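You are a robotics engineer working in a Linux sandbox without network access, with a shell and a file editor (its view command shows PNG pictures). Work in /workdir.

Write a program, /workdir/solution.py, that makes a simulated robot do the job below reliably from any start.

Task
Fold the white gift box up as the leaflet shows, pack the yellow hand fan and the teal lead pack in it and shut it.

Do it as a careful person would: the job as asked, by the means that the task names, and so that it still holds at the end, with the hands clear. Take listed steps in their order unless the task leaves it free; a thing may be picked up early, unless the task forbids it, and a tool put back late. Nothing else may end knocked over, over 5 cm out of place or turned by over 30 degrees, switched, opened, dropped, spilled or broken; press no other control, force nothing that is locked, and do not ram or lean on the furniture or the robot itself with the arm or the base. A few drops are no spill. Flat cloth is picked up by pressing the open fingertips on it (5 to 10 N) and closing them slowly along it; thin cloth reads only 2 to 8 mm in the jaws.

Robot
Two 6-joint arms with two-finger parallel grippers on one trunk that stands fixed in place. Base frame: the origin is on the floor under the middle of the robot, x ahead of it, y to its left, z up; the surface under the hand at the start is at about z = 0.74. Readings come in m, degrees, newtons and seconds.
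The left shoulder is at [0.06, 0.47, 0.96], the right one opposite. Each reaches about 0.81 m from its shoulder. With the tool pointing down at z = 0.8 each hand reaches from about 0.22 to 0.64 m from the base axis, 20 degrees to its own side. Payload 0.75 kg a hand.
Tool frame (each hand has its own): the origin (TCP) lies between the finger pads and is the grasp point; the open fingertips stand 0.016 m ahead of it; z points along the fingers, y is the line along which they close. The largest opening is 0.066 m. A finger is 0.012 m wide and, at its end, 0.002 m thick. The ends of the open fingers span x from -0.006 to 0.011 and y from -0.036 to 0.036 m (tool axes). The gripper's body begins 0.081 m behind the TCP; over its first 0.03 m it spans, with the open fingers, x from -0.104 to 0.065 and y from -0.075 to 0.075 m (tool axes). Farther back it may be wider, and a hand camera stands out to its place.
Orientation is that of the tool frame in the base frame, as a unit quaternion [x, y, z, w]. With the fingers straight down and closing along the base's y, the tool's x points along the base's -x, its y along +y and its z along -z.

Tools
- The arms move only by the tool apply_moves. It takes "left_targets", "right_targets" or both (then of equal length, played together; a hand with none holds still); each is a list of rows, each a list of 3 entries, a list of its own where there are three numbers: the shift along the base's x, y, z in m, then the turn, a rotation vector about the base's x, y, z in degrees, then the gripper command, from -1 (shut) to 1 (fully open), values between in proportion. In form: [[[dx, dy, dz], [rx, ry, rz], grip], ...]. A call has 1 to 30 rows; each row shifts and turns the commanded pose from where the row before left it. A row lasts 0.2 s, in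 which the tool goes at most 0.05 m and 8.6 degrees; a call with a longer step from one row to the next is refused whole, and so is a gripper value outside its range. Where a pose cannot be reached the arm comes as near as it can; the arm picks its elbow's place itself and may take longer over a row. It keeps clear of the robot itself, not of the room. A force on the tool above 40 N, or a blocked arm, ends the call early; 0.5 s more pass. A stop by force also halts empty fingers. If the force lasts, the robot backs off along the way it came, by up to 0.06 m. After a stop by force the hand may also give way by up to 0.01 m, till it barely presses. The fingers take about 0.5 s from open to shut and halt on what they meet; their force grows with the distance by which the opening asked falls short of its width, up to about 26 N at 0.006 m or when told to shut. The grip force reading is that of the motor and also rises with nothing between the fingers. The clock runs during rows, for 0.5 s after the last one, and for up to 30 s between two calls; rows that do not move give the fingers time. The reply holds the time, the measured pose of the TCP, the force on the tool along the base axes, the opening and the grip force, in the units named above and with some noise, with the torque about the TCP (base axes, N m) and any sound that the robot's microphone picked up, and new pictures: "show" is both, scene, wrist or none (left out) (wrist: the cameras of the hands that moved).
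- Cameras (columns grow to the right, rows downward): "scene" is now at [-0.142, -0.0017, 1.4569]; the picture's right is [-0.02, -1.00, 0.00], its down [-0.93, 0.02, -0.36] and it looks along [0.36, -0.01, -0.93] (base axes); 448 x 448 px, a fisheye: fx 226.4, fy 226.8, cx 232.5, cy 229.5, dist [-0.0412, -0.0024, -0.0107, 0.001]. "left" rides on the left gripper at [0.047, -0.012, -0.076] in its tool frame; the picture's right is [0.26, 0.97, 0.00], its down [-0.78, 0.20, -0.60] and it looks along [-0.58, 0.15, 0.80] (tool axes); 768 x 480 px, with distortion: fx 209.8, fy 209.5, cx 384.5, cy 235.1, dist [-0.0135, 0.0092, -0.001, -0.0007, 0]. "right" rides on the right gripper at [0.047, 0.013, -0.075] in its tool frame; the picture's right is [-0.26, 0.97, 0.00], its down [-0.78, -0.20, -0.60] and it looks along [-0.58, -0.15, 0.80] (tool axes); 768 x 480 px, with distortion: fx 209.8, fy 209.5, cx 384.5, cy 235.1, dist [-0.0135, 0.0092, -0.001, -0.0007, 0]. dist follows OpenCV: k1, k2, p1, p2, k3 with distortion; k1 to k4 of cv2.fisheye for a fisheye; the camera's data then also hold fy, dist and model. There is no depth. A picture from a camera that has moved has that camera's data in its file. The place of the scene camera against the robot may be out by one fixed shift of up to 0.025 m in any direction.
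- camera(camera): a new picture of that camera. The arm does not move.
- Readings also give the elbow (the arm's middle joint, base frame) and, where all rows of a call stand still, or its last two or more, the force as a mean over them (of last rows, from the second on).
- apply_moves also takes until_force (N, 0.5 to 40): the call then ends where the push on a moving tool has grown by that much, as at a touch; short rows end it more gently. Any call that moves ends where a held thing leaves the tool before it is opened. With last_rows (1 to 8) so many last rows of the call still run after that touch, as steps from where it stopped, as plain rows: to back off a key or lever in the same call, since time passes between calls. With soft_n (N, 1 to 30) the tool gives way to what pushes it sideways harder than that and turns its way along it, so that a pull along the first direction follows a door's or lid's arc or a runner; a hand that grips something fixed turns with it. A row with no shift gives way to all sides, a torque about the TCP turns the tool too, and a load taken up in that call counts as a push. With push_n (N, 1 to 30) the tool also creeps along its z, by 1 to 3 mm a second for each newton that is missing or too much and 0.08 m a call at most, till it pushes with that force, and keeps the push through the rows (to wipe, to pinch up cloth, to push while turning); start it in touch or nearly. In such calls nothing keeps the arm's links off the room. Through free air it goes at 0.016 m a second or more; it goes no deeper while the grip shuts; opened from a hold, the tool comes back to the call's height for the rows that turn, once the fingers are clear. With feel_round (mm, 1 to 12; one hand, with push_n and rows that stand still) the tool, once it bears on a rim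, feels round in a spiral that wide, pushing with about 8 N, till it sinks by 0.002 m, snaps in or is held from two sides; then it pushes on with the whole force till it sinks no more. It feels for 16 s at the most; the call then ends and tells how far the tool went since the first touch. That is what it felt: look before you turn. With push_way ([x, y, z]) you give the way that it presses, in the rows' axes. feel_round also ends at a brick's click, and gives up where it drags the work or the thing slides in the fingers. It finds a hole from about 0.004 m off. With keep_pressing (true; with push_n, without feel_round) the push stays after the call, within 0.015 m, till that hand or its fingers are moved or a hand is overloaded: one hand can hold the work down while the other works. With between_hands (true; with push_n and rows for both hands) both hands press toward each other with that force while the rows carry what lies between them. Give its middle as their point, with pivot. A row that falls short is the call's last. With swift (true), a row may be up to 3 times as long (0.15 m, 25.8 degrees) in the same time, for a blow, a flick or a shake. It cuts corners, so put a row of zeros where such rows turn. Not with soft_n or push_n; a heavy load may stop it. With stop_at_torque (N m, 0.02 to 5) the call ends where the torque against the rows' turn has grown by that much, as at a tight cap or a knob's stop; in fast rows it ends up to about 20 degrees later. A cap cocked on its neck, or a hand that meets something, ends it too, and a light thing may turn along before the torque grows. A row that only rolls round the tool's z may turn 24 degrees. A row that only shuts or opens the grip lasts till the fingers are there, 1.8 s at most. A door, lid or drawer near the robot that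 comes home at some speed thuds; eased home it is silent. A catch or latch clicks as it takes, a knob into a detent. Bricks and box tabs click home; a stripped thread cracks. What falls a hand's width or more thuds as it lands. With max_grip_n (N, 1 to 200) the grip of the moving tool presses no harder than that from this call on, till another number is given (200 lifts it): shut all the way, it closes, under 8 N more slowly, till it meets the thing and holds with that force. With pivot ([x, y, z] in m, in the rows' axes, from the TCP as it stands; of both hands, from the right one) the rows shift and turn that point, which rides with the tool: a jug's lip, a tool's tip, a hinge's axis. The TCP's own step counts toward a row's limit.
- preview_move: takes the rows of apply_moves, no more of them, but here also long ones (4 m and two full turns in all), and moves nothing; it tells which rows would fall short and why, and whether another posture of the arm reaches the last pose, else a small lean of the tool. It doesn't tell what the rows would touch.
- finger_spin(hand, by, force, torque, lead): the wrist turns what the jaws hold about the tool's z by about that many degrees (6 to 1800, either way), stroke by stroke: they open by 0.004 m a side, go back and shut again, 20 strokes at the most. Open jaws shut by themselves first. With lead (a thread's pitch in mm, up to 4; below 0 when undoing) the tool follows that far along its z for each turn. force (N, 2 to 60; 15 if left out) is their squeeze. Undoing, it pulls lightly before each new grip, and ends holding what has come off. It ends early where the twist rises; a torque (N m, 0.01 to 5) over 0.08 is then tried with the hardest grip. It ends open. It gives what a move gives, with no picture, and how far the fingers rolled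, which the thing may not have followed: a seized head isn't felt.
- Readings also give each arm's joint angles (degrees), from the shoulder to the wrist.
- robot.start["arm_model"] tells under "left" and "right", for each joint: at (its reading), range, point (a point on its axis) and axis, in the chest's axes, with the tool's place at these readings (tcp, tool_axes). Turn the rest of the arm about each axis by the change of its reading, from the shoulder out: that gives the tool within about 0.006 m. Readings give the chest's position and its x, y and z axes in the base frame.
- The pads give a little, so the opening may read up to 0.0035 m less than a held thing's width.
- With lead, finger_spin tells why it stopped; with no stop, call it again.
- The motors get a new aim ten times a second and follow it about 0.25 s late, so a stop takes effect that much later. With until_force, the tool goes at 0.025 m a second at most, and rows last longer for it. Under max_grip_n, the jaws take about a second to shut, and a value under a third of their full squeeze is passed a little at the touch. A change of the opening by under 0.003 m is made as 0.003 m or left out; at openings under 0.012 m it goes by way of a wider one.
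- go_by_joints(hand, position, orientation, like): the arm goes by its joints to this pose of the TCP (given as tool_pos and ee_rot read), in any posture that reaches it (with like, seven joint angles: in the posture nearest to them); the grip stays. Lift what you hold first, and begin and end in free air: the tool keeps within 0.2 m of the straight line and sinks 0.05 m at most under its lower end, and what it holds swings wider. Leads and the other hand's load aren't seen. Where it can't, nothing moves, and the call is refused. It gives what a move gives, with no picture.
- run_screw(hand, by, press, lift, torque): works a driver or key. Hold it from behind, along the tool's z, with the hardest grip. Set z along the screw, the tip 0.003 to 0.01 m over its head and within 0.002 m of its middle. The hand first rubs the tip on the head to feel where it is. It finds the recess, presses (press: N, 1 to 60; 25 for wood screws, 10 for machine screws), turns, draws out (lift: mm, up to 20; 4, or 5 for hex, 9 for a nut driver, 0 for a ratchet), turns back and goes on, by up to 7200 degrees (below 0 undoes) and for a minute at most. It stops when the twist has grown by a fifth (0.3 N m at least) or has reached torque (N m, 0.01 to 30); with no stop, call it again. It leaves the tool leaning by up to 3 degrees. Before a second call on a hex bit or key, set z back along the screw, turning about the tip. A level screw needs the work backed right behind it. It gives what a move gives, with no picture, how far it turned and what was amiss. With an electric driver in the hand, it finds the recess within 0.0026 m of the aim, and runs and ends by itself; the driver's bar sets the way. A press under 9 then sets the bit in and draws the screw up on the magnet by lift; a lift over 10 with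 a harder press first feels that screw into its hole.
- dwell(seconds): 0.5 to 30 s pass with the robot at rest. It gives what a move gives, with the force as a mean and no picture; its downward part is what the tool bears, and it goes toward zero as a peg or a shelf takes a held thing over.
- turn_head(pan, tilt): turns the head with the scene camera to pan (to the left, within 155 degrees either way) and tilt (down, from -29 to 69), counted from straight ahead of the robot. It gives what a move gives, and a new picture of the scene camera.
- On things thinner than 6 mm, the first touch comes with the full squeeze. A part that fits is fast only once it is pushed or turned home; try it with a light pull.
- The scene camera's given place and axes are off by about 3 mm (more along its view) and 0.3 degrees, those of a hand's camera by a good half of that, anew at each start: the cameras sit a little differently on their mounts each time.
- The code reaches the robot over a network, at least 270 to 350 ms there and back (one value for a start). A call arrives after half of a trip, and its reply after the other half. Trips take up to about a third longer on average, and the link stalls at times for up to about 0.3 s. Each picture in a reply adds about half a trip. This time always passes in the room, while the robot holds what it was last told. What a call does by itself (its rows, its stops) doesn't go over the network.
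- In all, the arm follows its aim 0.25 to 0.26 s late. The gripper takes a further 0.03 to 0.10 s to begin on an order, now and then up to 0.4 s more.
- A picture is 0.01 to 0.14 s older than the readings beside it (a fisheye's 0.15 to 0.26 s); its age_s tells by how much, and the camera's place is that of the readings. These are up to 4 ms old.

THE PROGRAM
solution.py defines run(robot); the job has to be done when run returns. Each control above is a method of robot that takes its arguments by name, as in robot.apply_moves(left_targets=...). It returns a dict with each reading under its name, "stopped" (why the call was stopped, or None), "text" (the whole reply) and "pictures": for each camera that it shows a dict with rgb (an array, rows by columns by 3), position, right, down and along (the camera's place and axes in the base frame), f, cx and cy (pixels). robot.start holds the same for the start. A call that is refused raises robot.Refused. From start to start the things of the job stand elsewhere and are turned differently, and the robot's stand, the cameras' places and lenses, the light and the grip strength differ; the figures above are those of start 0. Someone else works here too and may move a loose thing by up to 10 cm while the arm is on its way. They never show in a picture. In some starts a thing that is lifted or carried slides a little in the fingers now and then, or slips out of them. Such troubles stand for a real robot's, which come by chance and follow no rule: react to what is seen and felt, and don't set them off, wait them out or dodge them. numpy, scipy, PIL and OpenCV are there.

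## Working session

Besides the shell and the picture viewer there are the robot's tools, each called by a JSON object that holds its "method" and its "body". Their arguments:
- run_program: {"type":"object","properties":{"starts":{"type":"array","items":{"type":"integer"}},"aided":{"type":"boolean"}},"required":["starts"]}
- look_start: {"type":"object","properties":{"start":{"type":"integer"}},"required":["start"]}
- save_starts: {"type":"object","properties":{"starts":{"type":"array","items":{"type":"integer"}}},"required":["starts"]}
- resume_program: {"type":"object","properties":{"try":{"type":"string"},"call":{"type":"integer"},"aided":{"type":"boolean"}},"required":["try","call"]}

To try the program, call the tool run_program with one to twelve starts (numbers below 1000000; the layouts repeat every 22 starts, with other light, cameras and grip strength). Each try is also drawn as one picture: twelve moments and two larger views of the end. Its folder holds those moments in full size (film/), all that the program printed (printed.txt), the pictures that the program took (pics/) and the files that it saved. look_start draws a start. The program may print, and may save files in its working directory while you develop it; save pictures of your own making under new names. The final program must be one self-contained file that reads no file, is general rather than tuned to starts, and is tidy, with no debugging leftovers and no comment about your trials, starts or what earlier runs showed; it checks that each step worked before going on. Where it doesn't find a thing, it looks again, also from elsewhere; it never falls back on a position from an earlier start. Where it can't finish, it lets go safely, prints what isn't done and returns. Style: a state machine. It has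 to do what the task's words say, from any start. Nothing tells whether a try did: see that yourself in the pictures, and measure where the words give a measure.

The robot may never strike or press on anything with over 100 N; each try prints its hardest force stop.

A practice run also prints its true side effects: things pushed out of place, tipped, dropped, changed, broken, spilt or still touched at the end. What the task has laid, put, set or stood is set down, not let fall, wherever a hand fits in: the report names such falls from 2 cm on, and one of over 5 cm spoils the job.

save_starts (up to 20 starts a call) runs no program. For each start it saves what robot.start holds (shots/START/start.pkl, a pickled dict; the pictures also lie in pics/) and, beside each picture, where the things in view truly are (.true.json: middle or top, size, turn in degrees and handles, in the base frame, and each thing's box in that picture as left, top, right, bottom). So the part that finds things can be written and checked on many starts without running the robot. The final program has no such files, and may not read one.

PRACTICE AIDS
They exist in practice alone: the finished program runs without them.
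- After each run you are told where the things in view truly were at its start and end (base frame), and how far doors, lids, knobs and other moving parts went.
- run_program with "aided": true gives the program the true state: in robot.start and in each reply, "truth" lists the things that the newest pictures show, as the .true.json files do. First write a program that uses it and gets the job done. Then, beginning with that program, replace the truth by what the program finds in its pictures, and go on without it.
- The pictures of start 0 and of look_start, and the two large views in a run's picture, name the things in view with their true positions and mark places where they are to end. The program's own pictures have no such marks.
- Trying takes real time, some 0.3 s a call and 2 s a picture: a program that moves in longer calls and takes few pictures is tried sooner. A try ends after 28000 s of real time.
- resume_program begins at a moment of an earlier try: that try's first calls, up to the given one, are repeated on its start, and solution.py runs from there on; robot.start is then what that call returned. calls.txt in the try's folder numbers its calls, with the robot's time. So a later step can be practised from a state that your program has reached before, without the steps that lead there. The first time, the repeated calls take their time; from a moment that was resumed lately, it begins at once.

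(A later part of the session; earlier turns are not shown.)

{"method": "run_program", "body": {"starts": [242,243,244,245,246,247,248,249,250,251,252,253], "aided": false}}

```text
start 242: the program ran to its end; ended at 789 s after 350 calls; force stops 0; side effects: none; picture: runs/101_start242/film.png
truly, at the start (base frame, m): white gift box middle [0.365, -0.142, 0.741], turned -119.0 degrees; yellow hand fan middle [0.522, 0.285, 0.774], turned -55.0 degrees; white gift box inside top [0.369, -0.144, 0.742], turned -119.0 degrees; teal lead pack middle [0.353, -0.448, 0.751], turned 29.0 degrees; white gift box left front ear middle [0.356, 0.024, 0.741], turned to -0.0 degrees (shut 90.0, open 0.0); white gift box left outer wall middle [0.442, -0.006, 0.741], turned to -0.0 degrees (shut 90.0, open 0.0); white gift box left wall top middle [0.462, 0.029, 0.741], turned to 0.0 degrees (shut 90.0, open 0.0); white gift box right outer wall middle [0.289, -0.278, 0.741], turned to -0.0 degrees (shut 90.0, open 0.0); white gift box left inner wall middle [0.481, 0.063, 0.741], turned to 0.0 degrees (shut 90.0, open 0.0); white gift box right back ear middle [0.374, -0.307, 0.741], turned to 0.0 degrees (shut 90.0, open 0.0); white gift box right wall top middle [0.269, -0.312, 0.741], turned to 0.0 degrees (shut 90.0, open 0.0); white gift box front wall middle [0.286, -0.097, 0.741], turned to -0.0 degrees (shut 90.0, open 0.0); white gift box right front ear middle [0.219, -0.22, 0.741], turned to -0.0 degrees (shut 90.0, open 0.0); white gift box back wall middle [0.445, -0.187, 0.741], turned to -0.0 degrees (shut 90.0, open 0.0); white gift box right inner wall middle [0.25, -0.347, 0.741], turned to 0.0 degrees (shut 90.0, open 0.0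); white gift box right lid wing middle [0.455, -0.351, 0.741], turned to 0.0 degrees (shut 90.0, open 0.0)
truly, at the end (base frame, m): white gift box middle [0.376, -0.003, 0.741], turned -91.0 degrees; white gift box left wall top middle [0.377, 0.113, 0.816], turned to 88.3 degrees (shut 90.0, open 0.0); white gift box right wall top middle [0.374, -0.119, 0.816], turned to 90.2 degrees (shut 90.0, open 0.0); white gift box right lid wing middle [0.375, -0.111, 0.786], turned to 93.6 degrees (shut 90.0, open 0.0); white gift box left outer wall middle [0.377, 0.115, 0.779], turned to 89.7 degrees (shut 90.0, open 0.0); white gift box right outer wall middle [0.374, -0.122, 0.779], turned to 89.7 degrees (shut 90.0, open 0.0); white gift box left lid wing middle [0.378, 0.101, 0.786], turned to 101.5 degrees (shut 90.0, open 0.0); white gift box left inner wall middle [0.377, 0.11, 0.779], turned to 91.2 degrees (shut 90.0, open 0.0); white gift box right inner wall middle [0.374, -0.116, 0.779], turned to 89.3 degrees (shut 90.0, open 0.0); white gift box lid middle [0.376, -0.003, 0.814], turned to 91.5 degrees (shut 90.0, open 0.0); white gift box back wall middle [0.429, -0.004, 0.779], turned to 90.8 degrees (shut 90.0, open 0.0); white gift box front wall middle [0.322, -0.002, 0.778], turned to 89.4 degrees (shut 90.0, open 0.0)
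truly, parts that move: white gift box left front ear turns from 90 (shut) to 0 (open) degrees: -0 at the start, -74.8 to 163.2 on the way, 89.5 at the end; white gift box left outer wall turns from 90 (shut) to 0 (open) degrees: -0 at the start, -0.1 to 90.3 on the way, 89.7 at the end; white gift box left wall top turns from 90 (shut) to 0 (open) degrees: 0 at the start, -3.8 to 98 on the way, 88.3 at the end; white gift box right outer wall turns from 90 (shut) to 0 (open) degrees: -0 at the start, -0 to 90.3 on the way, 89.7 at the end; white gift box left inner wall turns from 90 (shut) to 0 (open) degrees: 0 at the start, 0 to 99.2 on the way, 91.2 at the end; white gift box right back ear turns from 90 (shut) to 0 (open) degrees: 0 at the start, -74 to 152.9 on the way, 89.5 at the end; white gift box right wall top turns from 90 (shut) to 0 (open) degrees: 0 at the start, -3.5 to 92.5 on the way, 90.2 at the end; white gift box front wall turns from 90 (shut) to 0 (open) degrees: -0 at the start, -0 to 163.5 on the way, 89.4 at the end
Done: the box is folded, packed and shut.

start 243: the program ran to its end; ended at 842 s after 365 calls; force stops 0; side effects: none; picture: runs/101_start243/film.png
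truly, at the start (base frame, m): white gift box middle [0.305, -0.016, 0.741], turned -121.0 degrees; yellow hand fan middle [0.439, 0.25, 0.774], turned 139.0 degrees; white gift box inside top [0.308, -0.018, 0.742], turned -121.0 degrees; teal lead pack middle [0.325, -0.32, 0.751], turned -145.0 degrees; white gift box right lid wing middle [0.39, -0.227, 0.741], turned to 0.0 degrees (shut 90.0, open 0.0); white gift box right back ear middle [0.31, -0.181, 0.741], turned to 0.0 degrees (shut 90.0, open 0.0); white gift box lid middle [0.46, -0.108, 0.741], turned to -0.0 degrees (shut 90.0, open 0.0); white gift box back wall middle [0.383, -0.062, 0.741], turned to -0.0 degrees (shut 90.0, open 0.0); white gift box left outer wall middle [0.385, 0.119, 0.741], turned to 0.0 degrees (shut 90.0, open 0.0); white gift box left front ear middle [0.3, 0.15, 0.741], turned to -0.0 degrees (shut 90.0, open 0.0); white gift box tuck flap middle [0.535, -0.152, 0.741], turned to -0.0 degrees (shut 90.0, open 0.0); white gift box left wall top middle [0.405, 0.153, 0.741], turned to -0.0 degrees (shut 90.0, open 0.0); white gift box right outer wall middle [0.225, -0.15, 0.741], turned to -0.0 degrees (shut 90.0, open 0.0); white gift box left inner wall middle [0.425, 0.186, 0.741], turned to -0.0 degrees (shut 90.0, open 0.0); white gift box left back ear middle [0.453, 0.059, 0.741], turned to 0.0 degrees (shut 90.0, open 0.0); white gift box front wall middle [0.227, 0.031, 0.741], turned to -0.0 degrees (shut 90.0, open 0.0)
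truly, at the end (base frame, m): white gift box middle [0.383, 0.011, 0.741], turned -90.0 degrees; white gift box left wall top middle [0.382, 0.127, 0.816], turned to 88.4 degrees (shut 90.0, open 0.0); white gift box right wall top middle [0.384, -0.106, 0.816], turned to 94.9 degrees (shut 90.0, open 0.0); white gift box left outer wall middle [0.382, 0.129, 0.779], turned to 89.7 degrees (shut 90.0, open 0.0); white gift box left lid wing middle [0.384, 0.115, 0.786], turned to 100.9 degrees (shut 90.0, open 0.0); white gift box right lid wing middle [0.385, -0.099, 0.786], turned to 91.3 degrees (shut 90.0, open 0.0); white gift box left inner wall middle [0.382, 0.124, 0.779], turned to 91.0 degrees (shut 90.0, open 0.0); white gift box right outer wall middle [0.384, -0.108, 0.779], turned to 89.7 degrees (shut 90.0, open 0.0); white gift box right inner wall middle [0.384, -0.103, 0.779], turned to 84.7 degrees (shut 90.0, open 0.0); white gift box lid middle [0.383, 0.011, 0.814], turned to 91.5 degrees (shut 90.0, open 0.0); white gift box back wall middle [0.436, 0.011, 0.779], turned to 90.8 degrees (shut 90.0, open 0.0); white gift box front wall middle [0.329, 0.01, 0.778], turned to 89.4 degrees (shut 90.0, open 0.0); gift box leaflet middle [0.719, -0.095, 0.873], turned -92.0 degrees
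truly, parts that move: white gift box right lid wing turns from 90 (shut) to 0 (open) degrees: 0 at the start, 0 to 172 on the way, 91.3 at the end; white gift box right back ear turns from 90 (shut) to 0 (open) degrees: 0 at the start, -74.1 to 153.5 on the way, 89.5 at the end; white gift box lid turns from 90 (shut) to 0 (open) degrees: -0 at the start, -140 to 91.5 on the way, 91.5 at the end; white gift box back wall turns from 90 (shut) to 0 (open) degrees: -0 at the start, -0 to 165.2 on the way, 90.8 at the end; white gift box left outer wall turns from 90 (shut) to 0 (open) degrees: 0 at the start, -0.2 to 90.2 on the way, 89.7 at the end; white gift box left front ear turns from 90 (shut) to 0 (open) degrees: -0 at the start, -72.9 to 163.1 on the way, 89.5 at the end; white gift box tuck flap turns from 90 (shut) to 0 (open) degrees: -0 at the start, -0 to 112.7 on the way, 88.2 at the end; white gift box left wall top turns from 90 (shut) to 0 (open) degrees: -0 at the start, -3.6 to 93.8 on the way, 88.4 at the end
Done: the box is folded, packed and shut.

start 244: the program ran to its end; ended at 799 s after 343 calls; force stops 0; side effects: none; picture: runs/101_start244/film.png
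truly, at the start (base frame, m): white gift box middle [0.312, 0.018, 0.741], turned -87.0 degrees; yellow hand fan middle [0.448, 0.446, 0.774], turned -15.0 degrees; white gift box inside top [0.316, 0.018, 0.742], turned -87.0 degrees; teal lead pack middle [0.44, -0.285, 0.751], turned -155.0 degrees; white gift box right outer wall middle [0.322, -0.138, 0.741], turned to -0.0 degrees (shut 90.0, open 0.0); white gift box right back ear middle [0.41, -0.116, 0.741], turned to 0.0 degrees (shut 90.0, open 0.0); white gift box back wall middle [0.403, 0.024, 0.741], turned to -0.0 degrees (shut 90.0, open 0.0); white gift box right wall top middle [0.324, -0.177, 0.741], turned to 0.0 degrees (shut 90.0, open 0.0); white gift box left back ear middle [0.393, 0.163, 0.741], turned to 0.0 degrees (shut 90.0, open 0.0); white gift box left inner wall middle [0.298, 0.253, 0.741], turned to 0.0 degrees (shut 90.0, open 0.0); white gift box left wall top middle [0.301, 0.214, 0.741], turned to 0.0 degrees (shut 90.0, open 0.0); white gift box right front ear middle [0.232, -0.127, 0.741], turned to -0.0 degrees (shut 90.0, open 0.0); white gift box left outer wall middle [0.303, 0.174, 0.741], turned to -0.0 degrees (shut 90.0, open 0.0); white gift box left lid wing middle [0.485, 0.167, 0.741], turned to 0.0 degrees (shut 90.0, open 0.0); white gift box front wall middle [0.222, 0.013, 0.741], turned to -0.0 degrees (shut 90.0, open 0.0); white gift box right inner wall middle [0.327, -0.217, 0.741], turned to 0.0 degrees (shut 90.0, open 0.0)
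truly, at the end (base frame, m): white gift box middle [0.381, -0.004, 0.741], turned -92.0 degrees; white gift box right wall top middle [0.378, -0.12, 0.816], turned to 96.7 degrees (shut 90.0, open 0.0); white gift box left wall top middle [0.384, 0.112, 0.816], turned to 86.5 degrees (shut 90.0, open 0.0); white gift box right lid wing middle [0.379, -0.111, 0.786], turned to 94.6 degrees (shut 90.0, open 0.0); white gift box right outer wall middle [0.377, -0.122, 0.779], turned to 89.7 degrees (shut 90.0, open 0.0); white gift box left outer wall middle [0.384, 0.115, 0.779], turned to 89.7 degrees (shut 90.0, open 0.0); white gift box left lid wing middle [0.385, 0.101, 0.786], turned to 101.3 degrees (shut 90.0, open 0.0); white gift box left inner wall middle [0.384, 0.11, 0.779], turned to 93.0 degrees (shut 90.0, open 0.0); white gift box right inner wall middle [0.378, -0.117, 0.779], turned to 82.7 degrees (shut 90.0, open 0.0); white gift box lid middle [0.381, -0.004, 0.814], turned to 91.4 degrees (shut 90.0, open 0.0); white gift box back wall middle [0.434, -0.005, 0.779], turned to 90.8 degrees (shut 90.0, open 0.0); white gift box front wall middle [0.327, -0.002, 0.778], turned to 89.3 degrees (shut 90.0, open 0.0); white gift box tuck flap middle [0.329, -0.002, 0.777], turned to 88.2 degrees (shut 90.0, open 0.0); gift box leaflet middle [0.762, 0.002, 0.873], turned -92.0 degrees
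truly, parts that move: white gift box right outer wall turns from 90 (shut) to 0 (open) degrees: -0 at the start, -0.3 to 90.3 on the way, 89.7 at the end; white gift box right back ear turns from 90 (shut) to 0 (open) degrees: 0 at the start, -74.3 to 151 on the way, 89.5 at the end; white gift box back wall turns from 90 (shut) to 0 (open) degrees: -0 at the start, -0 to 165.2 on the way, 90.8 at the end; white gift box right wall top turns from 90 (shut) to 0 (open) degrees: 0 at the start, -3.6 to 96.8 on the way, 96.7 at the end; white gift box left back ear turns from 90 (shut) to 0 (open) degrees: 0 at the start, -74.2 to 155.1 on the way, 89.5 at the end; white gift box left inner wall turns from 90 (shut) to 0 (open) degrees: 0 at the start, 0 to 108.5 on the way, 93 at the end; white gift box left wall top turns from 90 (shut) to 0 (open) degrees: 0 at the start, 0 to 90.8 on the way, 86.5 at the end; white gift box right front ear turns from 90 (shut) to 0 (open) degrees: -0 at the start, -74.5 to 165.2 on the way, 89.5 at the end
Done: the box is folded, packed and shut.

start 245: the program ran to its end; ended at 872 s after 382 calls; force stops 0; side effects: none; picture: runs/101_start245/film.png
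truly, at the start (base frame, m): white gift box middle [0.331, 0.029, 0.741], turned -97.0 degrees; yellow hand fan middle [0.549, 0.343, 0.774], turned 13.0 degrees; white gift box inside top [0.335, 0.029, 0.742], turned -97.0 degrees; teal lead pack middle [0.421, -0.259, 0.751], turned 108.0 degrees; white gift box right outer wall middle [0.311, -0.125, 0.741], turned to -0.0 degrees (shut 90.0, open 0.0); white gift box right wall top middle [0.306, -0.165, 0.741], turned to 0.0 degrees (shut 90.0, open 0.0); white gift box right back ear middle [0.402, -0.121, 0.741], turned to 0.0 degrees (shut 90.0, open 0.0); white gift box right inner wall middle [0.301, -0.204, 0.741], turned to 0.0 degrees (shut 90.0, open 0.0); white gift box right front ear middle [0.225, -0.098, 0.741], turned to -0.0 degrees (shut 90.0, open 0.0); white gift box left outer wall middle [0.351, 0.184, 0.741], turned to -0.0 degrees (shut 90.0, open 0.0); white gift box left front ear middle [0.26, 0.179, 0.741], turned to -0.0 degrees (shut 90.0, open 0.0); white gift box left wall top middle [0.356, 0.223, 0.741], turned to 0.0 degrees (shut 90.0, open 0.0); white gift box right lid wing middle [0.493, -0.131, 0.741], turned to 0.0 degrees (shut 90.0, open 0.0); white gift box left inner wall middle [0.361, 0.262, 0.741], turned to 0.0 degrees (shut 90.0, open 0.0); white gift box back wall middle [0.422, 0.018, 0.741], turned to -0.0 degrees (shut 90.0, open 0.0); white gift box left back ear middle [0.438, 0.156, 0.741], turned to 0.0 degrees (shut 90.0, open 0.0)
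truly, at the end (base frame, m): white gift box middle [0.376, -0.008, 0.741], turned -89.0 degrees; white gift box right wall top middle [0.377, -0.125, 0.816], turned to 95.5 degrees (shut 90.0, open 0.0); white gift box left wall top middle [0.374, 0.108, 0.816], turned to 89.4 degrees (shut 90.0, open 0.0); white gift box right lid wing middle [0.379, -0.114, 0.786], turned to 98.8 degrees (shut 90.0, open 0.0); white gift box right outer wall middle [0.378, -0.127, 0.779], turned to 89.7 degrees (shut 90.0, open 0.0); white gift box right inner wall middle [0.377, -0.122, 0.779], turned to 83.9 degrees (shut 90.0, open 0.0); white gift box left outer wall middle [0.374, 0.11, 0.779], turned to 89.7 degrees (shut 90.0, open 0.0); white gift box left lid wing middle [0.376, 0.097, 0.786], turned to 98.8 degrees (shut 90.0, open 0.0); white gift box left inner wall middle [0.374, 0.105, 0.779], turned to 90.1 degrees (shut 90.0, open 0.0); white gift box lid middle [0.376, -0.008, 0.814], turned to 91.5 degrees (shut 90.0, open 0.0); white gift box back wall middle [0.429, -0.008, 0.779], turned to 90.8 degrees (shut 90.0, open 0.0); white gift box front wall middle [0.322, -0.009, 0.778], turned to 89.4 degrees (shut 90.0, open 0.0); white gift box tuck flap middle [0.324, -0.009, 0.777], turned to 88.2 degrees (shut 90.0, open 0.0); gift box leaflet middle [0.761, 0.097, 0.873], turned -90.0 degrees; manual carton middle [0.75, -0.4, 0.795], turned -88.0 degrees
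truly, parts that move: white gift box right outer wall turns from 90 (shut) to 0 (open) degrees: -0 at the start, -0 to 90.3 on the way, 89.7 at the end; white gift box right wall top turns from 90 (shut) to 0 (open) degrees: 0 at the start, -3.7 to 95.7 on the way, 95.5 at the end; white gift box right back ear turns from 90 (shut) to 0 (open) degrees: 0 at the start, -77.6 to 153.9 on the way, 89.5 at the end; white gift box right inner wall turns from 90 (shut) to 0 (open) degrees: 0 at the start, 0 to 106.6 on the way, 83.9 at the end; white gift box right front ear turns from 90 (shut) to 0 (open) degrees: -0 at the start, -73.7 to 166.7 on the way, 89.5 at the end; white gift box left outer wall turns from 90 (shut) to 0 (open) degrees: -0 at the start, -0.2 to 90.3 on the way, 89.7 at the end; white gift box left front ear turns from 90 (shut) to 0 (open) degrees: -0 at the start, -73.7 to 162.6 on the way, 89.5 at the end; white gift box left wall top turns from 90 (shut) to 0 (open) degrees: 0 at the start, -3.6 to 94.6 on the way, 89.4 at the end
Done: the box is folded, packed and shut.

start 246: the program ran to its end; ended at 812 s after 347 calls; force stops 0; side effects: none; picture: runs/101_start246/film.png
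truly, at the start (base frame, m): white gift box middle [0.338, -0.105, 0.741], turned -60.0 degrees; yellow hand fan middle [0.51, 0.328, 0.774], turned 47.0 degrees; white gift box inside top [0.342, -0.103, 0.742], turned -60.0 degrees; teal lead pack middle [0.312, -0.442, 0.751], turned -11.0 degrees; white gift box right front ear middle [0.332, -0.271, 0.741], turned to -0.0 degrees (shut 90.0, open 0.0); white gift box right wall top middle [0.437, -0.274, 0.741], turned to 0.0 degrees (shut 90.0, open 0.0); white gift box right inner wall middle [0.457, -0.308, 0.741], turned to 0.0 degrees (shut 90.0, open 0.0); white gift box right outer wall middle [0.417, -0.24, 0.741], turned to -0.0 degrees (shut 90.0, open 0.0); white gift box left back ear middle [0.345, 0.06, 0.741], turned to 0.0 degrees (shut 90.0, open 0.0); white gift box left lid wing middle [0.425, 0.105, 0.741], turned to 0.0 degrees (shut 90.0, open 0.0); white gift box left outer wall middle [0.26, 0.029, 0.741], turned to -0.0 degrees (shut 90.0, open 0.0); white gift box left wall top middle [0.24, 0.064, 0.741], turned to 0.0 degrees (shut 90.0, open 0.0); white gift box back wall middle [0.417, -0.059, 0.741], turned to -0.0 degrees (shut 90.0, open 0.0); white gift box right back ear middle [0.486, -0.181, 0.741], turned to 0.0 degrees (shut 90.0, open 0.0); white gift box left inner wall middle [0.22, 0.098, 0.741], turned to 0.0 degrees (shut 90.0, open 0.0); white gift box lid middle [0.495, -0.014, 0.741], turned to -0.0 degrees (shut 90.0, open 0.0)
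truly, at the end (base frame, m): white gift box middle [0.387, -0.009, 0.741], turned -94.0 degrees; white gift box right wall top middle [0.379, -0.125, 0.816], turned to 91.8 degrees (shut 90.0, open 0.0); white gift box left wall top middle [0.396, 0.107, 0.816], turned to 87.7 degrees (shut 90.0, open 0.0); white gift box right lid wing middle [0.381, -0.116, 0.786], turned to 96.3 degrees (shut 90.0, open 0.0); white gift box right outer wall middle [0.379, -0.127, 0.779], turned to 89.7 degrees (shut 90.0, open 0.0); white gift box right inner wall middle [0.379, -0.123, 0.779], turned to 88.3 degrees (shut 90.0, open 0.0); white gift box left outer wall middle [0.396, 0.109, 0.779], turned to 89.7 degrees (shut 90.0, open 0.0); white gift box left lid wing middle [0.396, 0.095, 0.786], turned to 101.8 degrees (shut 90.0, open 0.0); white gift box left inner wall middle [0.395, 0.104, 0.779], turned to 91.7 degrees (shut 90.0, open 0.0); white gift box lid middle [0.387, -0.009, 0.814], turned to 91.3 degrees (shut 90.0, open 0.0); white gift box back wall middle [0.44, -0.013, 0.779], turned to 90.9 degrees (shut 90.0, open 0.0); white gift box front wall middle [0.334, -0.005, 0.778], turned to 89.4 degrees (shut 90.0, open 0.0); white gift box tuck flap middle [0.336, -0.006, 0.777], turned to 88.3 degrees (shut 90.0, open 0.0); gift box leaflet middle [0.767, -0.099, 0.873], turned -91.0 degrees
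truly, parts that move: white gift box right front ear turns from 90 (shut) to 0 (open) degrees: -0 at the start, -75.9 to 166 on the way, 89.5 at the end; white gift box right wall top turns from 90 (shut) to 0 (open) degrees: 0 at the start, -2.5 to 97.6 on the way, 91.8 at the end; white gift box right inner wall turns from 90 (shut) to 0 (open) degrees: 0 at the start, -0.1 to 107 on the way, 88.3 at the end; white gift box right outer wall turns from 90 (shut) to 0 (open) degrees: -0 at the start, -0.3 to 90.3 on the way, 89.7 at the end; white gift box left back ear turns from 90 (shut) to 0 (open) degrees: 0 at the start, -75.3 to 151.7 on the way, 89.5 at the end; white gift box left lid wing turns from 90 (shut) to 0 (open) degrees: 0 at the start, 0 to 172 on the way, 101.8 at the end; white gift box left outer wall turns from 90 (shut) to 0 (open) degrees: -0 at the start, -0 to 90.3 on the way, 89.7 at the end; white gift box left wall top turns from 90 (shut) to 0 (open) degrees: 0 at the start, -3.5 to 94.1 on the way, 87.7 at the end
Done: the box is folded, packed and shut.

start 247: the program ran to its end; ended at 875 s after 371 calls; force stops 0; side effects: none; picture: runs/101_start247/film.png
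truly, at the start (base frame, m): white gift box middle [0.341, 0.078, 0.741], turned -114.0 degrees; yellow hand fan middle [0.553, 0.484, 0.774], turned 107.0 degrees; white gift box inside top [0.344, 0.076, 0.742], turned -114.0 degrees; teal lead pack middle [0.51, -0.275, 0.751], turned -106.0 degrees; white gift box right back ear middle [0.366, -0.086, 0.741], turned to 0.0 degrees (shut 90.0, open 0.0); white gift box left inner wall middle [0.436, 0.293, 0.741], turned to 0.0 degrees (shut 90.0, open 0.0); white gift box right outer wall middle [0.278, -0.065, 0.741], turned to -0.0 degrees (shut 90.0, open 0.0); white gift box right wall top middle [0.262, -0.101, 0.741], turned to 0.0 degrees (shut 90.0, open 0.0); white gift box left wall top middle [0.42, 0.257, 0.741], turned to 0.0 degrees (shut 90.0, open 0.0); white gift box right inner wall middle [0.246, -0.137, 0.741], turned to 0.0 degrees (shut 90.0, open 0.0); white gift box right lid wing middle [0.45, -0.122, 0.741], turned to 0.0 degrees (shut 90.0, open 0.0); white gift box left outer wall middle [0.404, 0.221, 0.741], turned to -0.0 degrees (shut 90.0, open 0.0); white gift box back wall middle [0.424, 0.041, 0.741], turned to -0.0 degrees (shut 90.0, open 0.0); white gift box right front ear middle [0.203, -0.014, 0.741], turned to -0.0 degrees (shut 90.0, open 0.0); white gift box left back ear middle [0.479, 0.17, 0.741], turned to 0.0 degrees (shut 90.0, open 0.0); white gift box lid middle [0.506, 0.005, 0.741], turned to -0.0 degrees (shut 90.0, open 0.0)
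truly, at the end (base frame, m): white gift box middle [0.374, -0.005, 0.741], turned -92.0 degrees; white gift box right wall top middle [0.37, -0.121, 0.816], turned to 96.7 degrees (shut 90.0, open 0.0); white gift box left wall top middle [0.378, 0.111, 0.816], turned to 87.4 degrees (shut 90.0, open 0.0); white gift box right lid wing middle [0.372, -0.112, 0.786], turned to 95.2 degrees (shut 90.0, open 0.0); white gift box right outer wall middle [0.37, -0.123, 0.779], turned to 89.7 degrees (shut 90.0, open 0.0); white gift box right inner wall middle [0.37, -0.118, 0.779], turned to 82.7 degrees (shut 90.0, open 0.0); white gift box left outer wall middle [0.378, 0.114, 0.779], turned to 89.7 degrees (shut 90.0, open 0.0); white gift box left lid wing middle [0.379, 0.1, 0.786], turned to 100.7 degrees (shut 90.0, open 0.0); white gift box left inner wall middle [0.378, 0.109, 0.779], turned to 92.0 degrees (shut 90.0, open 0.0); white gift box lid middle [0.374, -0.005, 0.814], turned to 91.5 degrees (shut 90.0, open 0.0); white gift box back wall middle [0.427, -0.007, 0.779], turned to 90.8 degrees (shut 90.0, open 0.0); white gift box front wall middle [0.32, -0.003, 0.778], turned to 89.4 degrees (shut 90.0, open 0.0); white gift box tuck flap middle [0.322, -0.003, 0.777], turned to 88.2 degrees (shut 90.0, open 0.0); gift box leaflet middle [0.758, 0.031, 0.873], turned -93.0 degrees
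truly, parts that move: white gift box right back ear turns from 90 (shut) to 0 (open) degrees: 0 at the start, -72.8 to 153.6 on the way, 89.5 at the end; white gift box left inner wall turns from 90 (shut) to 0 (open) degrees: 0 at the start, 0 to 107.4 on the way, 92 at the end; white gift box right outer wall turns from 90 (shut) to 0 (open) degrees: -0 at the start, -0.1 to 90.3 on the way, 89.7 at the end; white gift box right wall top turns from 90 (shut) to 0 (open) degrees: 0 at the start, -3.7 to 96.8 on the way, 96.7 at the end; white gift box left wall top turns from 90 (shut) to 0 (open) degrees: 0 at the start, -3.3 to 93 on the way, 87.4 at the end; white gift box right inner wall turns from 90 (shut) to 0 (open) degrees: 0 at the start, 0 to 103.5 on the way, 82.7 at the end; white gift box right lid wing turns from 90 (shut) to 0 (open) degrees: 0 at the start, 0 to 172 on the way, 95.2 at the end; white gift box left outer wall turns from 90 (shut) to 0 (open) degrees: -0 at the start, -0.4 to 90.2 on the way, 89.7 at the end
Done: the box is folded, packed and shut.

start 248: the program ran to its end; ended at 864 s after 379 calls; force stops 1, the hardest at 40 N; side effects: none; picture: runs/101_start248/film.png
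truly, at the start (base frame, m): white gift box middle [0.259, 0.034, 0.741], turned -104.0 degrees; yellow hand fan middle [0.428, 0.422, 0.774], turned 74.0 degrees; white gift box inside top [0.263, 0.033, 0.742], turned -104.0 degrees; teal lead pack middle [0.42, -0.283, 0.751], turned 80.0 degrees; white gift box left outer wall middle [0.296, 0.186, 0.741], turned to -0.0 degrees (shut 90.0, open 0.0); white gift box left back ear middle [0.379, 0.149, 0.741], turned to 0.0 degrees (shut 90.0, open 0.0); white gift box left wall top middle [0.305, 0.224, 0.741], turned to 0.0 degrees (shut 90.0, open 0.0); white gift box right back ear middle [0.313, -0.123, 0.741], turned to 0.0 degrees (shut 90.0, open 0.0); white gift box right outer wall middle [0.222, -0.118, 0.741], turned to -0.0 degrees (shut 90.0, open 0.0); white gift box left inner wall middle [0.315, 0.262, 0.741], turned to 0.0 degrees (shut 90.0, open 0.0); white gift box back wall middle [0.348, 0.012, 0.741], turned to -0.0 degrees (shut 90.0, open 0.0); white gift box left front ear middle [0.205, 0.191, 0.741], turned to -0.0 degrees (shut 90.0, open 0.0); white gift box right wall top middle [0.213, -0.156, 0.741], turned to 0.0 degrees (shut 90.0, open 0.0); white gift box right lid wing middle [0.402, -0.143, 0.741], turned to 0.0 degrees (shut 90.0, open 0.0); white gift box left lid wing middle [0.468, 0.126, 0.741], turned to 0.0 degrees (shut 90.0, open 0.0); white gift box right front ear middle [0.139, -0.081, 0.741], turned to -0.0 degrees (shut 90.0, open 0.0)
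truly, at the end (base frame, m): white gift box middle [0.382, -0.005, 0.741], turned -93.0 degrees; white gift box right wall top middle [0.376, -0.121, 0.816], turned to 96.8 degrees (shut 90.0, open 0.0); white gift box left wall top middle [0.388, 0.111, 0.816], turned to 87.8 degrees (shut 90.0, open 0.0); white gift box right lid wing middle [0.378, -0.111, 0.786], turned to 97.1 degrees (shut 90.0, open 0.0); white gift box right outer wall middle [0.376, -0.123, 0.779], turned to 89.7 degrees (shut 90.0, open 0.0); white gift box right inner wall middle [0.377, -0.118, 0.779], turned to 82.6 degrees (shut 90.0, open 0.0); white gift box left outer wall middle [0.388, 0.114, 0.779], turned to 89.7 degrees (shut 90.0, open 0.0); white gift box left lid wing middle [0.389, 0.1, 0.786], turned to 100.8 degrees (shut 90.0, open 0.0); white gift box left inner wall middle [0.388, 0.108, 0.779], turned to 91.7 degrees (shut 90.0, open 0.0); white gift box left back ear middle [0.417, 0.11, 0.776], turned to 89.5 degrees (shut 90.0, open 0.0); white gift box lid middle [0.382, -0.005, 0.814], turned to 91.5 degrees (shut 90.0, open 0.0); white gift box back wall middle [0.435, -0.008, 0.779], turned to 90.8 degrees (shut 90.0, open 0.0); white gift box front wall middle [0.329, -0.002, 0.778], turned to 89.3 degrees (shut 90.0, open 0.0); white gift box tuck flap middle [0.331, -0.002, 0.777], turned to 88.2 degrees (shut 90.0, open 0.0); gift box leaflet middle [0.714, 0.03, 0.873], turned -88.0 degrees; manual carton middle [0.7, -0.45, 0.795], turned -88.0 degrees
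truly, parts that move: white gift box left outer wall turns from 90 (shut) to 0 (open) degrees: -0 at the start, -0.2 to 90.3 on the way, 89.7 at the end; white gift box left back ear turns from 90 (shut) to 0 (open) degrees: 0 at the start, -75.5 to 153 on the way, 89.5 at the end; white gift box left wall top turns from 90 (shut) to 0 (open) degrees: 0 at the start, -2.3 to 93.3 on the way, 87.8 at the end; white gift box right back ear turns from 90 (shut) to 0 (open) degrees: 0 at the start, -75.5 to 151.8 on the way, 89.5 at the end; white gift box right outer wall turns from 90 (shut) to 0 (open) degrees: -0 at the start, -0 to 90.3 on the way, 89.7 at the end; white gift box left inner wall turns from 90 (shut) to 0 (open) degrees: 0 at the start, -0.3 to 107.3 on the way, 91.7 at the end; white gift box back wall turns from 90 (shut) to 0 (open) degrees: -0 at the start, -0 to 165.7 on the way, 90.8 at the end; white gift box left front ear turns from 90 (shut) to 0 (open) degrees: -0 at the start, -74.8 to 164.7 on the way, 89.5 at the end
Done: the box is folded, packed and shut.

start 249: the program ran to its end; ended at 830 s after 369 calls; force stops 1, the hardest at 40 N; side effects: none; picture: runs/101_start249/film.png
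truly, at the start (base frame, m): white gift box middle [0.337, 0.009, 0.741], turned -99.0 degrees; yellow hand fan middle [0.54, 0.306, 0.774], turned -92.0 degrees; white gift box inside top [0.341, 0.009, 0.742], turned -99.0 degrees; teal lead pack middle [0.391, -0.345, 0.751], turned -88.0 degrees; white gift box right outer wall middle [0.313, -0.145, 0.741], turned to -0.0 degrees (shut 90.0, open 0.0); white gift box right wall top middle [0.307, -0.184, 0.741], turned to 0.0 degrees (shut 90.0, open 0.0); white gift box right back ear middle [0.404, -0.142, 0.741], turned to 0.0 degrees (shut 90.0, open 0.0); white gift box right front ear middle [0.227, -0.115, 0.741], turned to -0.0 degrees (shut 90.0, open 0.0); white gift box right inner wall middle [0.301, -0.223, 0.741], turned to 0.0 degrees (shut 90.0, open 0.0); white gift box back wall middle [0.427, -0.004, 0.741], turned to -0.0 degrees (shut 90.0, open 0.0); white gift box right lid wing middle [0.495, -0.155, 0.741], turned to 0.0 degrees (shut 90.0, open 0.0); white gift box front wall middle [0.247, 0.023, 0.741], turned to -0.0 degrees (shut 90.0, open 0.0); white gift box lid middle [0.516, -0.018, 0.741], turned to -0.0 degrees (shut 90.0, open 0.0); white gift box left back ear middle [0.446, 0.134, 0.741], turned to 0.0 degrees (shut 90.0, open 0.0); white gift box tuck flap middle [0.602, -0.031, 0.741], turned to -0.0 degrees (shut 90.0, open 0.0); white gift box left outer wall middle [0.361, 0.164, 0.741], turned to -0.0 degrees (shut 90.0, open 0.0)
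truly, at the end (base frame, m): white gift box middle [0.386, -0.006, 0.741], turned -92.0 degrees; white gift box right wall top middle [0.383, -0.123, 0.816], turned to 96.4 degrees (shut 90.0, open 0.0); white gift box left wall top middle [0.389, 0.11, 0.816], turned to 86.8 degrees (shut 90.0, open 0.0); white gift box right lid wing middle [0.384, -0.114, 0.786], turned to 94.8 degrees (shut 90.0, open 0.0); white gift box right outer wall middle [0.382, -0.125, 0.779], turned to 89.7 degrees (shut 90.0, open 0.0); white gift box right inner wall middle [0.383, -0.12, 0.779], turned to 83.1 degrees (shut 90.0, open 0.0); white gift box left outer wall middle [0.389, 0.112, 0.779], turned to 89.7 degrees (shut 90.0, open 0.0); white gift box left lid wing middle [0.39, 0.098, 0.786], turned to 100.6 degrees (shut 90.0, open 0.0); white gift box left inner wall middle [0.389, 0.107, 0.779], turned to 92.7 degrees (shut 90.0, open 0.0); white gift box lid middle [0.386, -0.006, 0.814], turned to 91.3 degrees (shut 90.0, open 0.0); white gift box back wall middle [0.439, -0.008, 0.779], turned to 91.0 degrees (shut 90.0, open 0.0); white gift box front wall middle [0.332, -0.005, 0.778], turned to 89.3 degrees (shut 90.0, open 0.0); white gift box tuck flap middle [0.334, -0.005, 0.777], turned to 88.4 degrees (shut 90.0, open 0.0); gift box leaflet middle [0.76, 0.0, 0.873], turned -86.0 degrees
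truly, parts that move: white gift box right outer wall turns from 90 (shut) to 0 (open) degrees: -0 at the start, -0.4 to 90.3 on the way, 89.7 at the end; white gift box right wall top turns from 90 (shut) to 0 (open) degrees: 0 at the start, -1.6 to 97.9 on the way, 96.4 at the end; white gift box right back ear turns from 90 (shut) to 0 (open) degrees: 0 at the start, -75.4 to 153.2 on the way, 89.5 at the end; white gift box right front ear turns from 90 (shut) to 0 (open) degrees: -0 at the start, -75.3 to 169.1 on the way, 89.5 at the end; white gift box right inner wall turns from 90 (shut) to 0 (open) degrees: 0 at the start, 0 to 107.2 on the way, 83.1 at the end; white gift box back wall turns from 90 (shut) to 0 (open) degrees: -0 at the start, -0 to 165.6 on the way, 91 at the end; white gift box right lid wing turns from 90 (shut) to 0 (open) degrees: 0 at the start, 0 to 172 on the way, 94.8 at the end; white gift box front wall turns from 90 (shut) to 0 (open) degrees: -0 at the start, -0 to 163.6 on the way, 89.3 at the end
Done: the box is folded, packed and shut.

start 250: the program ran to its end; ended at 831 s after 368 calls; force stops 1, the hardest at 40 N; side effects: none; picture: runs/101_start250/film.png
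truly, at the start (base frame, m): white gift box middle [0.296, -0.035, 0.741], turned -106.0 degrees; yellow hand fan middle [0.388, 0.401, 0.774], turned 90.0 degrees; white gift box inside top [0.3, -0.036, 0.742], turned -106.0 degrees; teal lead pack middle [0.542, -0.295, 0.751], turned -152.0 degrees; white gift box left inner wall middle [0.362, 0.191, 0.741], turned to 0.0 degrees (shut 90.0, open 0.0); white gift box left wall top middle [0.351, 0.153, 0.741], turned to 0.0 degrees (shut 90.0, open 0.0); white gift box left outer wall middle [0.34, 0.115, 0.741], turned to -0.0 degrees (shut 90.0, open 0.0); white gift box left back ear middle [0.421, 0.074, 0.741], turned to 0.0 degrees (shut 90.0, open 0.0); white gift box left front ear middle [0.249, 0.124, 0.741], turned to -0.0 degrees (shut 90.0, open 0.0); white gift box right back ear middle [0.343, -0.194, 0.741], turned to 0.0 degrees (shut 90.0, open 0.0); white gift box right outer wall middle [0.253, -0.185, 0.741], turned to -0.0 degrees (shut 90.0, open 0.0); white gift box right wall top middle [0.242, -0.223, 0.741], turned to 0.0 degrees (shut 90.0, open 0.0); white gift box right inner wall middle [0.231, -0.261, 0.741], turned to 0.0 degrees (shut 90.0, open 0.0); white gift box left lid wing middle [0.508, 0.047, 0.741], turned to 0.0 degrees (shut 90.0, open 0.0); white gift box right lid wing middle [0.432, -0.218, 0.741], turned to 0.0 degrees (shut 90.0, open 0.0); white gift box back wall middle [0.384, -0.06, 0.741], turned to -0.0 degrees (shut 90.0, open 0.0)
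truly, at the end (base frame, m): white gift box middle [0.382, -0.008, 0.741], turned -93.0 degrees; white gift box right wall top middle [0.376, -0.124, 0.816], turned to 96.4 degrees (shut 90.0, open 0.0); white gift box left wall top middle [0.388, 0.108, 0.816], turned to 86.2 degrees (shut 90.0, open 0.0); white gift box right lid wing middle [0.378, -0.114, 0.786], turned to 97.0 degrees (shut 90.0, open 0.0); white gift box right outer wall middle [0.376, -0.126, 0.779], turned to 89.7 degrees (shut 90.0, open 0.0); white gift box right inner wall middle [0.376, -0.121, 0.779], turned to 83.0 degrees (shut 90.0, open 0.0); white gift box left outer wall middle [0.389, 0.11, 0.779], turned to 89.7 degrees (shut 90.0, open 0.0); white gift box left lid wing middle [0.389, 0.097, 0.786], turned to 100.8 degrees (shut 90.0, open 0.0); white gift box left inner wall middle [0.388, 0.105, 0.779], turned to 93.2 degrees (shut 90.0, open 0.0); white gift box lid middle [0.382, -0.008, 0.814], turned to 91.4 degrees (shut 90.0, open 0.0); white gift box back wall middle [0.435, -0.011, 0.779], turned to 90.9 degrees (shut 90.0, open 0.0); white gift box front wall middle [0.328, -0.005, 0.778], turned to 89.4 degrees (shut 90.0, open 0.0); white gift box tuck flap middle [0.331, -0.005, 0.777], turned to 88.3 degrees (shut 90.0, open 0.0); gift box leaflet middle [0.757, 0.025, 0.873], turned -91.0 degrees
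truly, parts that move: white gift box left inner wall turns from 90 (shut) to 0 (open) degrees: 0 at the start, 0 to 107.8 on the way, 93.2 at the end; white gift box left wall top turns from 90 (shut) to 0 (open) degrees: 0 at the start, 0 to 91.1 on the way, 86.2 at the end; white gift box left outer wall turns from 90 (shut) to 0 (open) degrees: -0 at the start, -0.5 to 90.3 on the way, 89.7 at the end; white gift box left back ear turns from 90 (shut) to 0 (open) degrees: 0 at the start, -78.9 to 154.2 on the way, 89.5 at the end; white gift box left front ear turns from 90 (shut) to 0 (open) degrees: -0 at the start, -74.4 to 163.1 on the way, 89.5 at the end; white gift box right back ear turns from 90 (shut) to 0 (open) degrees: 0 at the start, -78.9 to 154.4 on the way, 89.5 at the end; white gift box right outer wall turns from 90 (shut) to 0 (open) degrees: -0 at the start, -0 to 89.9 on the way, 89.7 at the end; white gift box right wall top turns from 90 (shut) to 0 (open) degrees: 0 at the start, -3.7 to 97.1 on the way, 96.4 at the end
Done: the box is folded, packed and shut.

start 251: the program ran to its end; ended at 831 s after 364 calls; force stops 0; side effects: none; picture: runs/101_start251/film.png
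truly, at the start (base frame, m): white gift box middle [0.299, -0.058, 0.741], turned -105.0 degrees; yellow hand fan middle [0.451, 0.248, 0.774], turned -67.0 degrees; white gift box inside top [0.303, -0.059, 0.742], turned -105.0 degrees; teal lead pack middle [0.295, -0.485, 0.751], turned -116.0 degrees; white gift box left outer wall middle [0.339, 0.093, 0.741], turned to -0.0 degrees (shut 90.0, open 0.0); white gift box left wall top middle [0.349, 0.132, 0.741], turned to 0.0 degrees (shut 90.0, open 0.0); white gift box left inner wall middle [0.359, 0.17, 0.741], turned to 0.0 degrees (shut 90.0, open 0.0); white gift box right back ear middle [0.35, -0.215, 0.741], turned to 0.0 degrees (shut 90.0, open 0.0); white gift box left back ear middle [0.421, 0.055, 0.741], turned to 0.0 degrees (shut 90.0, open 0.0); white gift box left front ear middle [0.248, 0.1, 0.741], turned to -0.0 degrees (shut 90.0, open 0.0); white gift box right outer wall middle [0.26, -0.209, 0.741], turned to -0.0 degrees (shut 90.0, open 0.0); white gift box right lid wing middle [0.439, -0.237, 0.741], turned to 0.0 degrees (shut 90.0, open 0.0); white gift box right wall top middle [0.25, -0.247, 0.741], turned to 0.0 degrees (shut 90.0, open 0.0); white gift box right inner wall middle [0.24, -0.285, 0.741], turned to 0.0 degrees (shut 90.0, open 0.0); white gift box left lid wing middle [0.509, 0.03, 0.741], turned to 0.0 degrees (shut 90.0, open 0.0); white gift box back wall middle [0.388, -0.081, 0.741], turned to -0.0 degrees (shut 90.0, open 0.0)
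truly, at the end (base frame, m): white gift box middle [0.381, -0.006, 0.741], turned -91.0 degrees; white gift box right wall top middle [0.379, -0.122, 0.816], turned to 96.6 degrees (shut 90.0, open 0.0); white gift box left wall top middle [0.383, 0.11, 0.816], turned to 87.4 degrees (shut 90.0, open 0.0); white gift box right lid wing middle [0.381, -0.112, 0.786], turned to 98.7 degrees (shut 90.0, open 0.0); white gift box right outer wall middle [0.379, -0.125, 0.779], turned to 89.7 degrees (shut 90.0, open 0.0); white gift box right inner wall middle [0.379, -0.119, 0.779], turned to 82.8 degrees (shut 90.0, open 0.0); white gift box left outer wall middle [0.383, 0.112, 0.779], turned to 89.7 degrees (shut 90.0, open 0.0); white gift box left lid wing middle [0.384, 0.099, 0.786], turned to 100.1 degrees (shut 90.0, open 0.0); white gift box left inner wall middle [0.383, 0.107, 0.779], turned to 92.1 degrees (shut 90.0, open 0.0); white gift box lid middle [0.381, -0.006, 0.814], turned to 91.5 degrees (shut 90.0, open 0.0); white gift box back wall middle [0.434, -0.007, 0.779], turned to 90.8 degrees (shut 90.0, open 0.0); white gift box front wall middle [0.327, -0.005, 0.778], turned to 89.4 degrees (shut 90.0, open 0.0); white gift box tuck flap middle [0.329, -0.005, 0.777], turned to 88.2 degrees (shut 90.0, open 0.0); gift box leaflet middle [0.717, -0.17, 0.873], turned -90.0 degrees
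truly, parts that move: white gift box left outer wall turns from 90 (shut) to 0 (open) degrees: -0 at the start, -0.5 to 89.8 on the way, 89.7 at the end; white gift box left wall top turns from 90 (shut) to 0 (open) degrees: 0 at the start, -3.4 to 90.9 on the way, 87.4 at the end; white gift box left inner wall turns from 90 (shut) to 0 (open) degrees: 0 at the start, 0 to 107.5 on the way, 92.1 at the end; white gift box right back ear turns from 90 (shut) to 0 (open) degrees: 0 at the start, -77.3 to 151.5 on the way, 89.5 at the end; white gift box left back ear turns from 90 (shut) to 0 (open) degrees: 0 at the start, -77.3 to 154.8 on the way, 89.5 at the end; white gift box left front ear turns from 90 (shut) to 0 (open) degrees: -0 at the start, -75.5 to 162.1 on the way, 89.5 at the end; white gift box right outer wall turns from 90 (shut) to 0 (open) degrees: -0 at the start, -0 to 90.3 on the way, 89.7 at the end; white gift box right lid wing turns from 90 (shut) to 0 (open) degrees: 0 at the start, 0 to 172 on the way, 98.7 at the end
Done: the box is folded, packed and shut.

start 252: the program ran to its end; ended at 1073 s after 431 calls; force stops 0; side effects: none; picture: runs/101_start252/film.png
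truly, at the start (base frame, m): white gift box middle [0.323, 0.002, 0.741], turned -120.0 degrees; yellow hand fan middle [0.339, 0.397, 0.774], turned 154.0 degrees; white gift box inside top [0.327, 0.0, 0.742], turned -120.0 degrees; teal lead pack middle [0.363, -0.354, 0.751], turned -33.0 degrees; white gift box left front ear middle [0.317, 0.168, 0.741], turned to -0.0 degrees (shut 90.0, open 0.0); white gift box left outer wall middle [0.402, 0.137, 0.741], turned to -0.0 degrees (shut 90.0, open 0.0); white gift box right outer wall middle [0.244, -0.133, 0.741], turned to -0.0 degrees (shut 90.0, open 0.0); white gift box left wall top middle [0.422, 0.171, 0.741], turned to 0.0 degrees (shut 90.0, open 0.0); white gift box right back ear middle [0.329, -0.164, 0.741], turned to 0.0 degrees (shut 90.0, open 0.0); white gift box right wall top middle [0.224, -0.167, 0.741], turned to 0.0 degrees (shut 90.0, open 0.0); white gift box front wall middle [0.245, 0.048, 0.741], turned to -0.0 degrees (shut 90.0, open 0.0); white gift box right front ear middle [0.175, -0.073, 0.741], turned to -0.0 degrees (shut 90.0, open 0.0); white gift box left inner wall middle [0.442, 0.205, 0.741], turned to 0.0 degrees (shut 90.0, open 0.0); white gift box left back ear middle [0.471, 0.077, 0.741], turned to 0.0 degrees (shut 90.0, open 0.0); white gift box back wall middle [0.402, -0.044, 0.741], turned to -0.0 degrees (shut 90.0, open 0.0); white gift box right inner wall middle [0.204, -0.201, 0.741], turned to 0.0 degrees (shut 90.0, open 0.0)
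truly, at the end (base frame, m): white gift box middle [0.382, 0.007, 0.741], turned -90.0 degrees; yellow hand fan middle [0.391, -0.003, 0.785], turned 91.0 degrees; white gift box inside top [0.386, 0.007, 0.742], turned -90.0 degrees; teal lead pack middle [0.389, 0.063, 0.753], turned 1.0 degrees; white gift box left wall top middle [0.383, 0.123, 0.816], turned to 87.3 degrees (shut 90.0, open 0.0); white gift box left lid wing middle [0.487, 0.121, 0.849], turned to 80.9 degrees (shut 90.0, open 0.0); white gift box right wall top middle [0.382, -0.109, 0.816], turned to 91.7 degrees (shut 90.0, open 0.0); white gift box right lid wing middle [0.486, -0.107, 0.849], turned to 82.4 degrees (shut 90.0, open 0.0); white gift box left outer wall middle [0.383, 0.126, 0.779], turned to 89.6 degrees (shut 90.0, open 0.0); white gift box left inner wall middle [0.383, 0.12, 0.779], turned to 92.1 degrees (shut 90.0, open 0.0); white gift box left back ear middle [0.413, 0.123, 0.777], turned to 89.5 degrees (shut 90.0, open 0.0); white gift box right outer wall middle [0.382, -0.111, 0.779], turned to 89.7 degrees (shut 90.0, open 0.0); white gift box right inner wall middle [0.382, -0.106, 0.779], turned to 88.0 degrees (shut 90.0, open 0.0); white gift box right back ear middle [0.412, -0.109, 0.777], turned to 89.5 degrees (shut 90.0, open 0.0); white gift box right front ear middle [0.352, -0.109, 0.777], turned to 89.5 degrees (shut 90.0, open 0.0); white gift box lid middle [0.489, 0.007, 0.821], turned to -83.0 degrees (shut 90.0, open 0.0)
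truly, parts that move: white gift box left front ear turns from 90 (shut) to 0 (open) degrees: -0 at the start, -75.2 to 163.8 on the way, 89.5 at the end; white gift box left outer wall turns from 90 (shut) to 0 (open) degrees: -0 at the start, -0.6 to 90.3 on the way, 89.6 at the end; white gift box right outer wall turns from 90 (shut) to 0 (open) degrees: -0 at the start, -0 to 90.3 on the way, 89.7 at the end; white gift box left wall top turns from 90 (shut) to 0 (open) degrees: 0 at the start, -1 to 90.6 on the way, 87.3 at the end; white gift box right back ear turns from 90 (shut) to 0 (open) degrees: 0 at the start, -53.9 to 154.8 on the way, 89.5 at the end; white gift box right wall top turns from 90 (shut) to 0 (open) degrees: 0 at the start, -1.7 to 93.3 on the way, 91.7 at the end; white gift box front wall turns from 90 (shut) to 0 (open) degrees: -0 at the start, -0 to 163.6 on the way, 89.9 at the end; white gift box right front ear turns from 90 (shut) to 0 (open) degrees: -0 at the start, -75.2 to 166.5 on the way, 89.5 at the end
Trouble in "pack the hand fan": the hand fan could not be picked up.
Trouble in "pack the hand fan": the hand fan could not be picked up.
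Trouble in "pack the hand fan": the hand fan could not be picked up.
Trouble in "pack the hand fan": the hand fan could not be picked up.
Not done: pack the hand fan, fold the wings in, swing the lid over, tuck the flap in, press the lid shut.

start 253: the program ran to its end; ended at 858 s after 373 calls; force stops 2, the hardest at 40 N; side effects: none; picture: runs/101_start253/film.png
truly, at the start (base frame, m): white gift box middle [0.291, 0.08, 0.741], turned -77.0 degrees; yellow hand fan middle [0.433, 0.377, 0.774], turned 113.0 degrees; white gift box inside top [0.295, 0.081, 0.742], turned -77.0 degrees; teal lead pack middle [0.486, -0.211, 0.751], turned 34.0 degrees; white gift box right outer wall middle [0.327, -0.072, 0.741], turned to -0.0 degrees (shut 90.0, open 0.0); white gift box right front ear middle [0.236, -0.077, 0.741], turned to -0.0 degrees (shut 90.0, open 0.0); white gift box right wall top middle [0.336, -0.111, 0.741], turned to 0.0 degrees (shut 90.0, open 0.0); white gift box right inner wall middle [0.345, -0.149, 0.741], turned to 0.0 degrees (shut 90.0, open 0.0); white gift box left back ear middle [0.346, 0.236, 0.741], turned to 0.0 degrees (shut 90.0, open 0.0); white gift box right back ear middle [0.41, -0.036, 0.741], turned to 0.0 degrees (shut 90.0, open 0.0); white gift box front wall middle [0.203, 0.059, 0.741], turned to -0.0 degrees (shut 90.0, open 0.0); white gift box left outer wall middle [0.255, 0.232, 0.741], turned to -0.0 degrees (shut 90.0, open 0.0); white gift box left lid wing middle [0.435, 0.256, 0.741], turned to 0.0 degrees (shut 90.0, open 0.0); white gift box left wall top middle [0.246, 0.27, 0.741], turned to 0.0 degrees (shut 90.0, open 0.0); white gift box left inner wall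 middle [0.237, 0.309, 0.741], turned to 0.0 degrees (shut 90.0, open 0.0); white gift box back wall middle [0.38, 0.101, 0.741], turned to -0.0 degrees (shut 90.0, open 0.0)
truly, at the end (base frame, m): white gift box right wall top middle [0.379, -0.12, 0.816], turned to 96.4 degrees (shut 90.0, open 0.0); white gift box left wall top middle [0.37, 0.113, 0.816], turned to 87.7 degrees (shut 90.0, open 0.0); white gift box right lid wing middle [0.38, -0.11, 0.786], turned to 96.4 degrees (shut 90.0, open 0.0); white gift box right outer wall middle [0.379, -0.122, 0.779], turned to 89.7 degrees (shut 90.0, open 0.0); white gift box right inner wall middle [0.379, -0.117, 0.779], turned to 83.0 degrees (shut 90.0, open 0.0); white gift box left outer wall middle [0.37, 0.115, 0.779], turned to 89.7 degrees (shut 90.0, open 0.0); white gift box left lid wing middle [0.372, 0.101, 0.786], turned to 101.2 degrees (shut 90.0, open 0.0); white gift box left inner wall middle [0.371, 0.11, 0.779], turned to 91.8 degrees (shut 90.0, open 0.0); white gift box lid middle [0.375, -0.003, 0.814], turned to 91.4 degrees (shut 90.0, open 0.0); white gift box back wall middle [0.428, -0.001, 0.779], turned to 90.8 degrees (shut 90.0, open 0.0); white gift box front wall middle [0.321, -0.005, 0.778], turned to 89.4 degrees (shut 90.0, open 0.0); white gift box tuck flap middle [0.323, -0.005, 0.777], turned to 88.2 degrees (shut 90.0, open 0.0); gift box leaflet middle [0.712, 0.063, 0.873], turned -92.0 degrees; manual carton middle [0.7, -0.45, 0.795], turned -88.0 degrees
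truly, parts that move: white gift box right outer wall turns from 90 (shut) to 0 (open) degrees: -0 at the start, -0.3 to 90.2 on the way, 89.7 at the end; white gift box right front ear turns from 90 (shut) to 0 (open) degrees: -0 at the start, -75.7 to 165.7 on the way, 89.5 at the end; white gift box right wall top turns from 90 (shut) to 0 (open) degrees: 0 at the start, -3.4 to 97 on the way, 96.4 at the end; white gift box right inner wall turns from 90 (shut) to 0 (open) degrees: 0 at the start, 0 to 113.4 on the way, 83 at the end; white gift box left back ear turns from 90 (shut) to 0 (open) degrees: 0 at the start, -70.4 to 153.6 on the way, 89.5 at the end; white gift box right back ear turns from 90 (shut) to 0 (open) degrees: 0 at the start, -70.4 to 155 on the way, 89.5 at the end; white gift box front wall turns from 90 (shut) to 0 (open) degrees: -0 at the start, -0 to 163.7 on the way, 89.4 at the end; white gift box left outer wall turns from 90 (shut) to 0 (open) degrees: -0 at the start, -0 to 90.2 on the way, 89.7 at the end
Trouble in "fold the right side": stopped in row 3 (right hand): the force on the tool passed its limit at 40 N (the readings are from after the stop); the commanded pose is now the measured one.
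Done: the box is folded, packed and shut.
```

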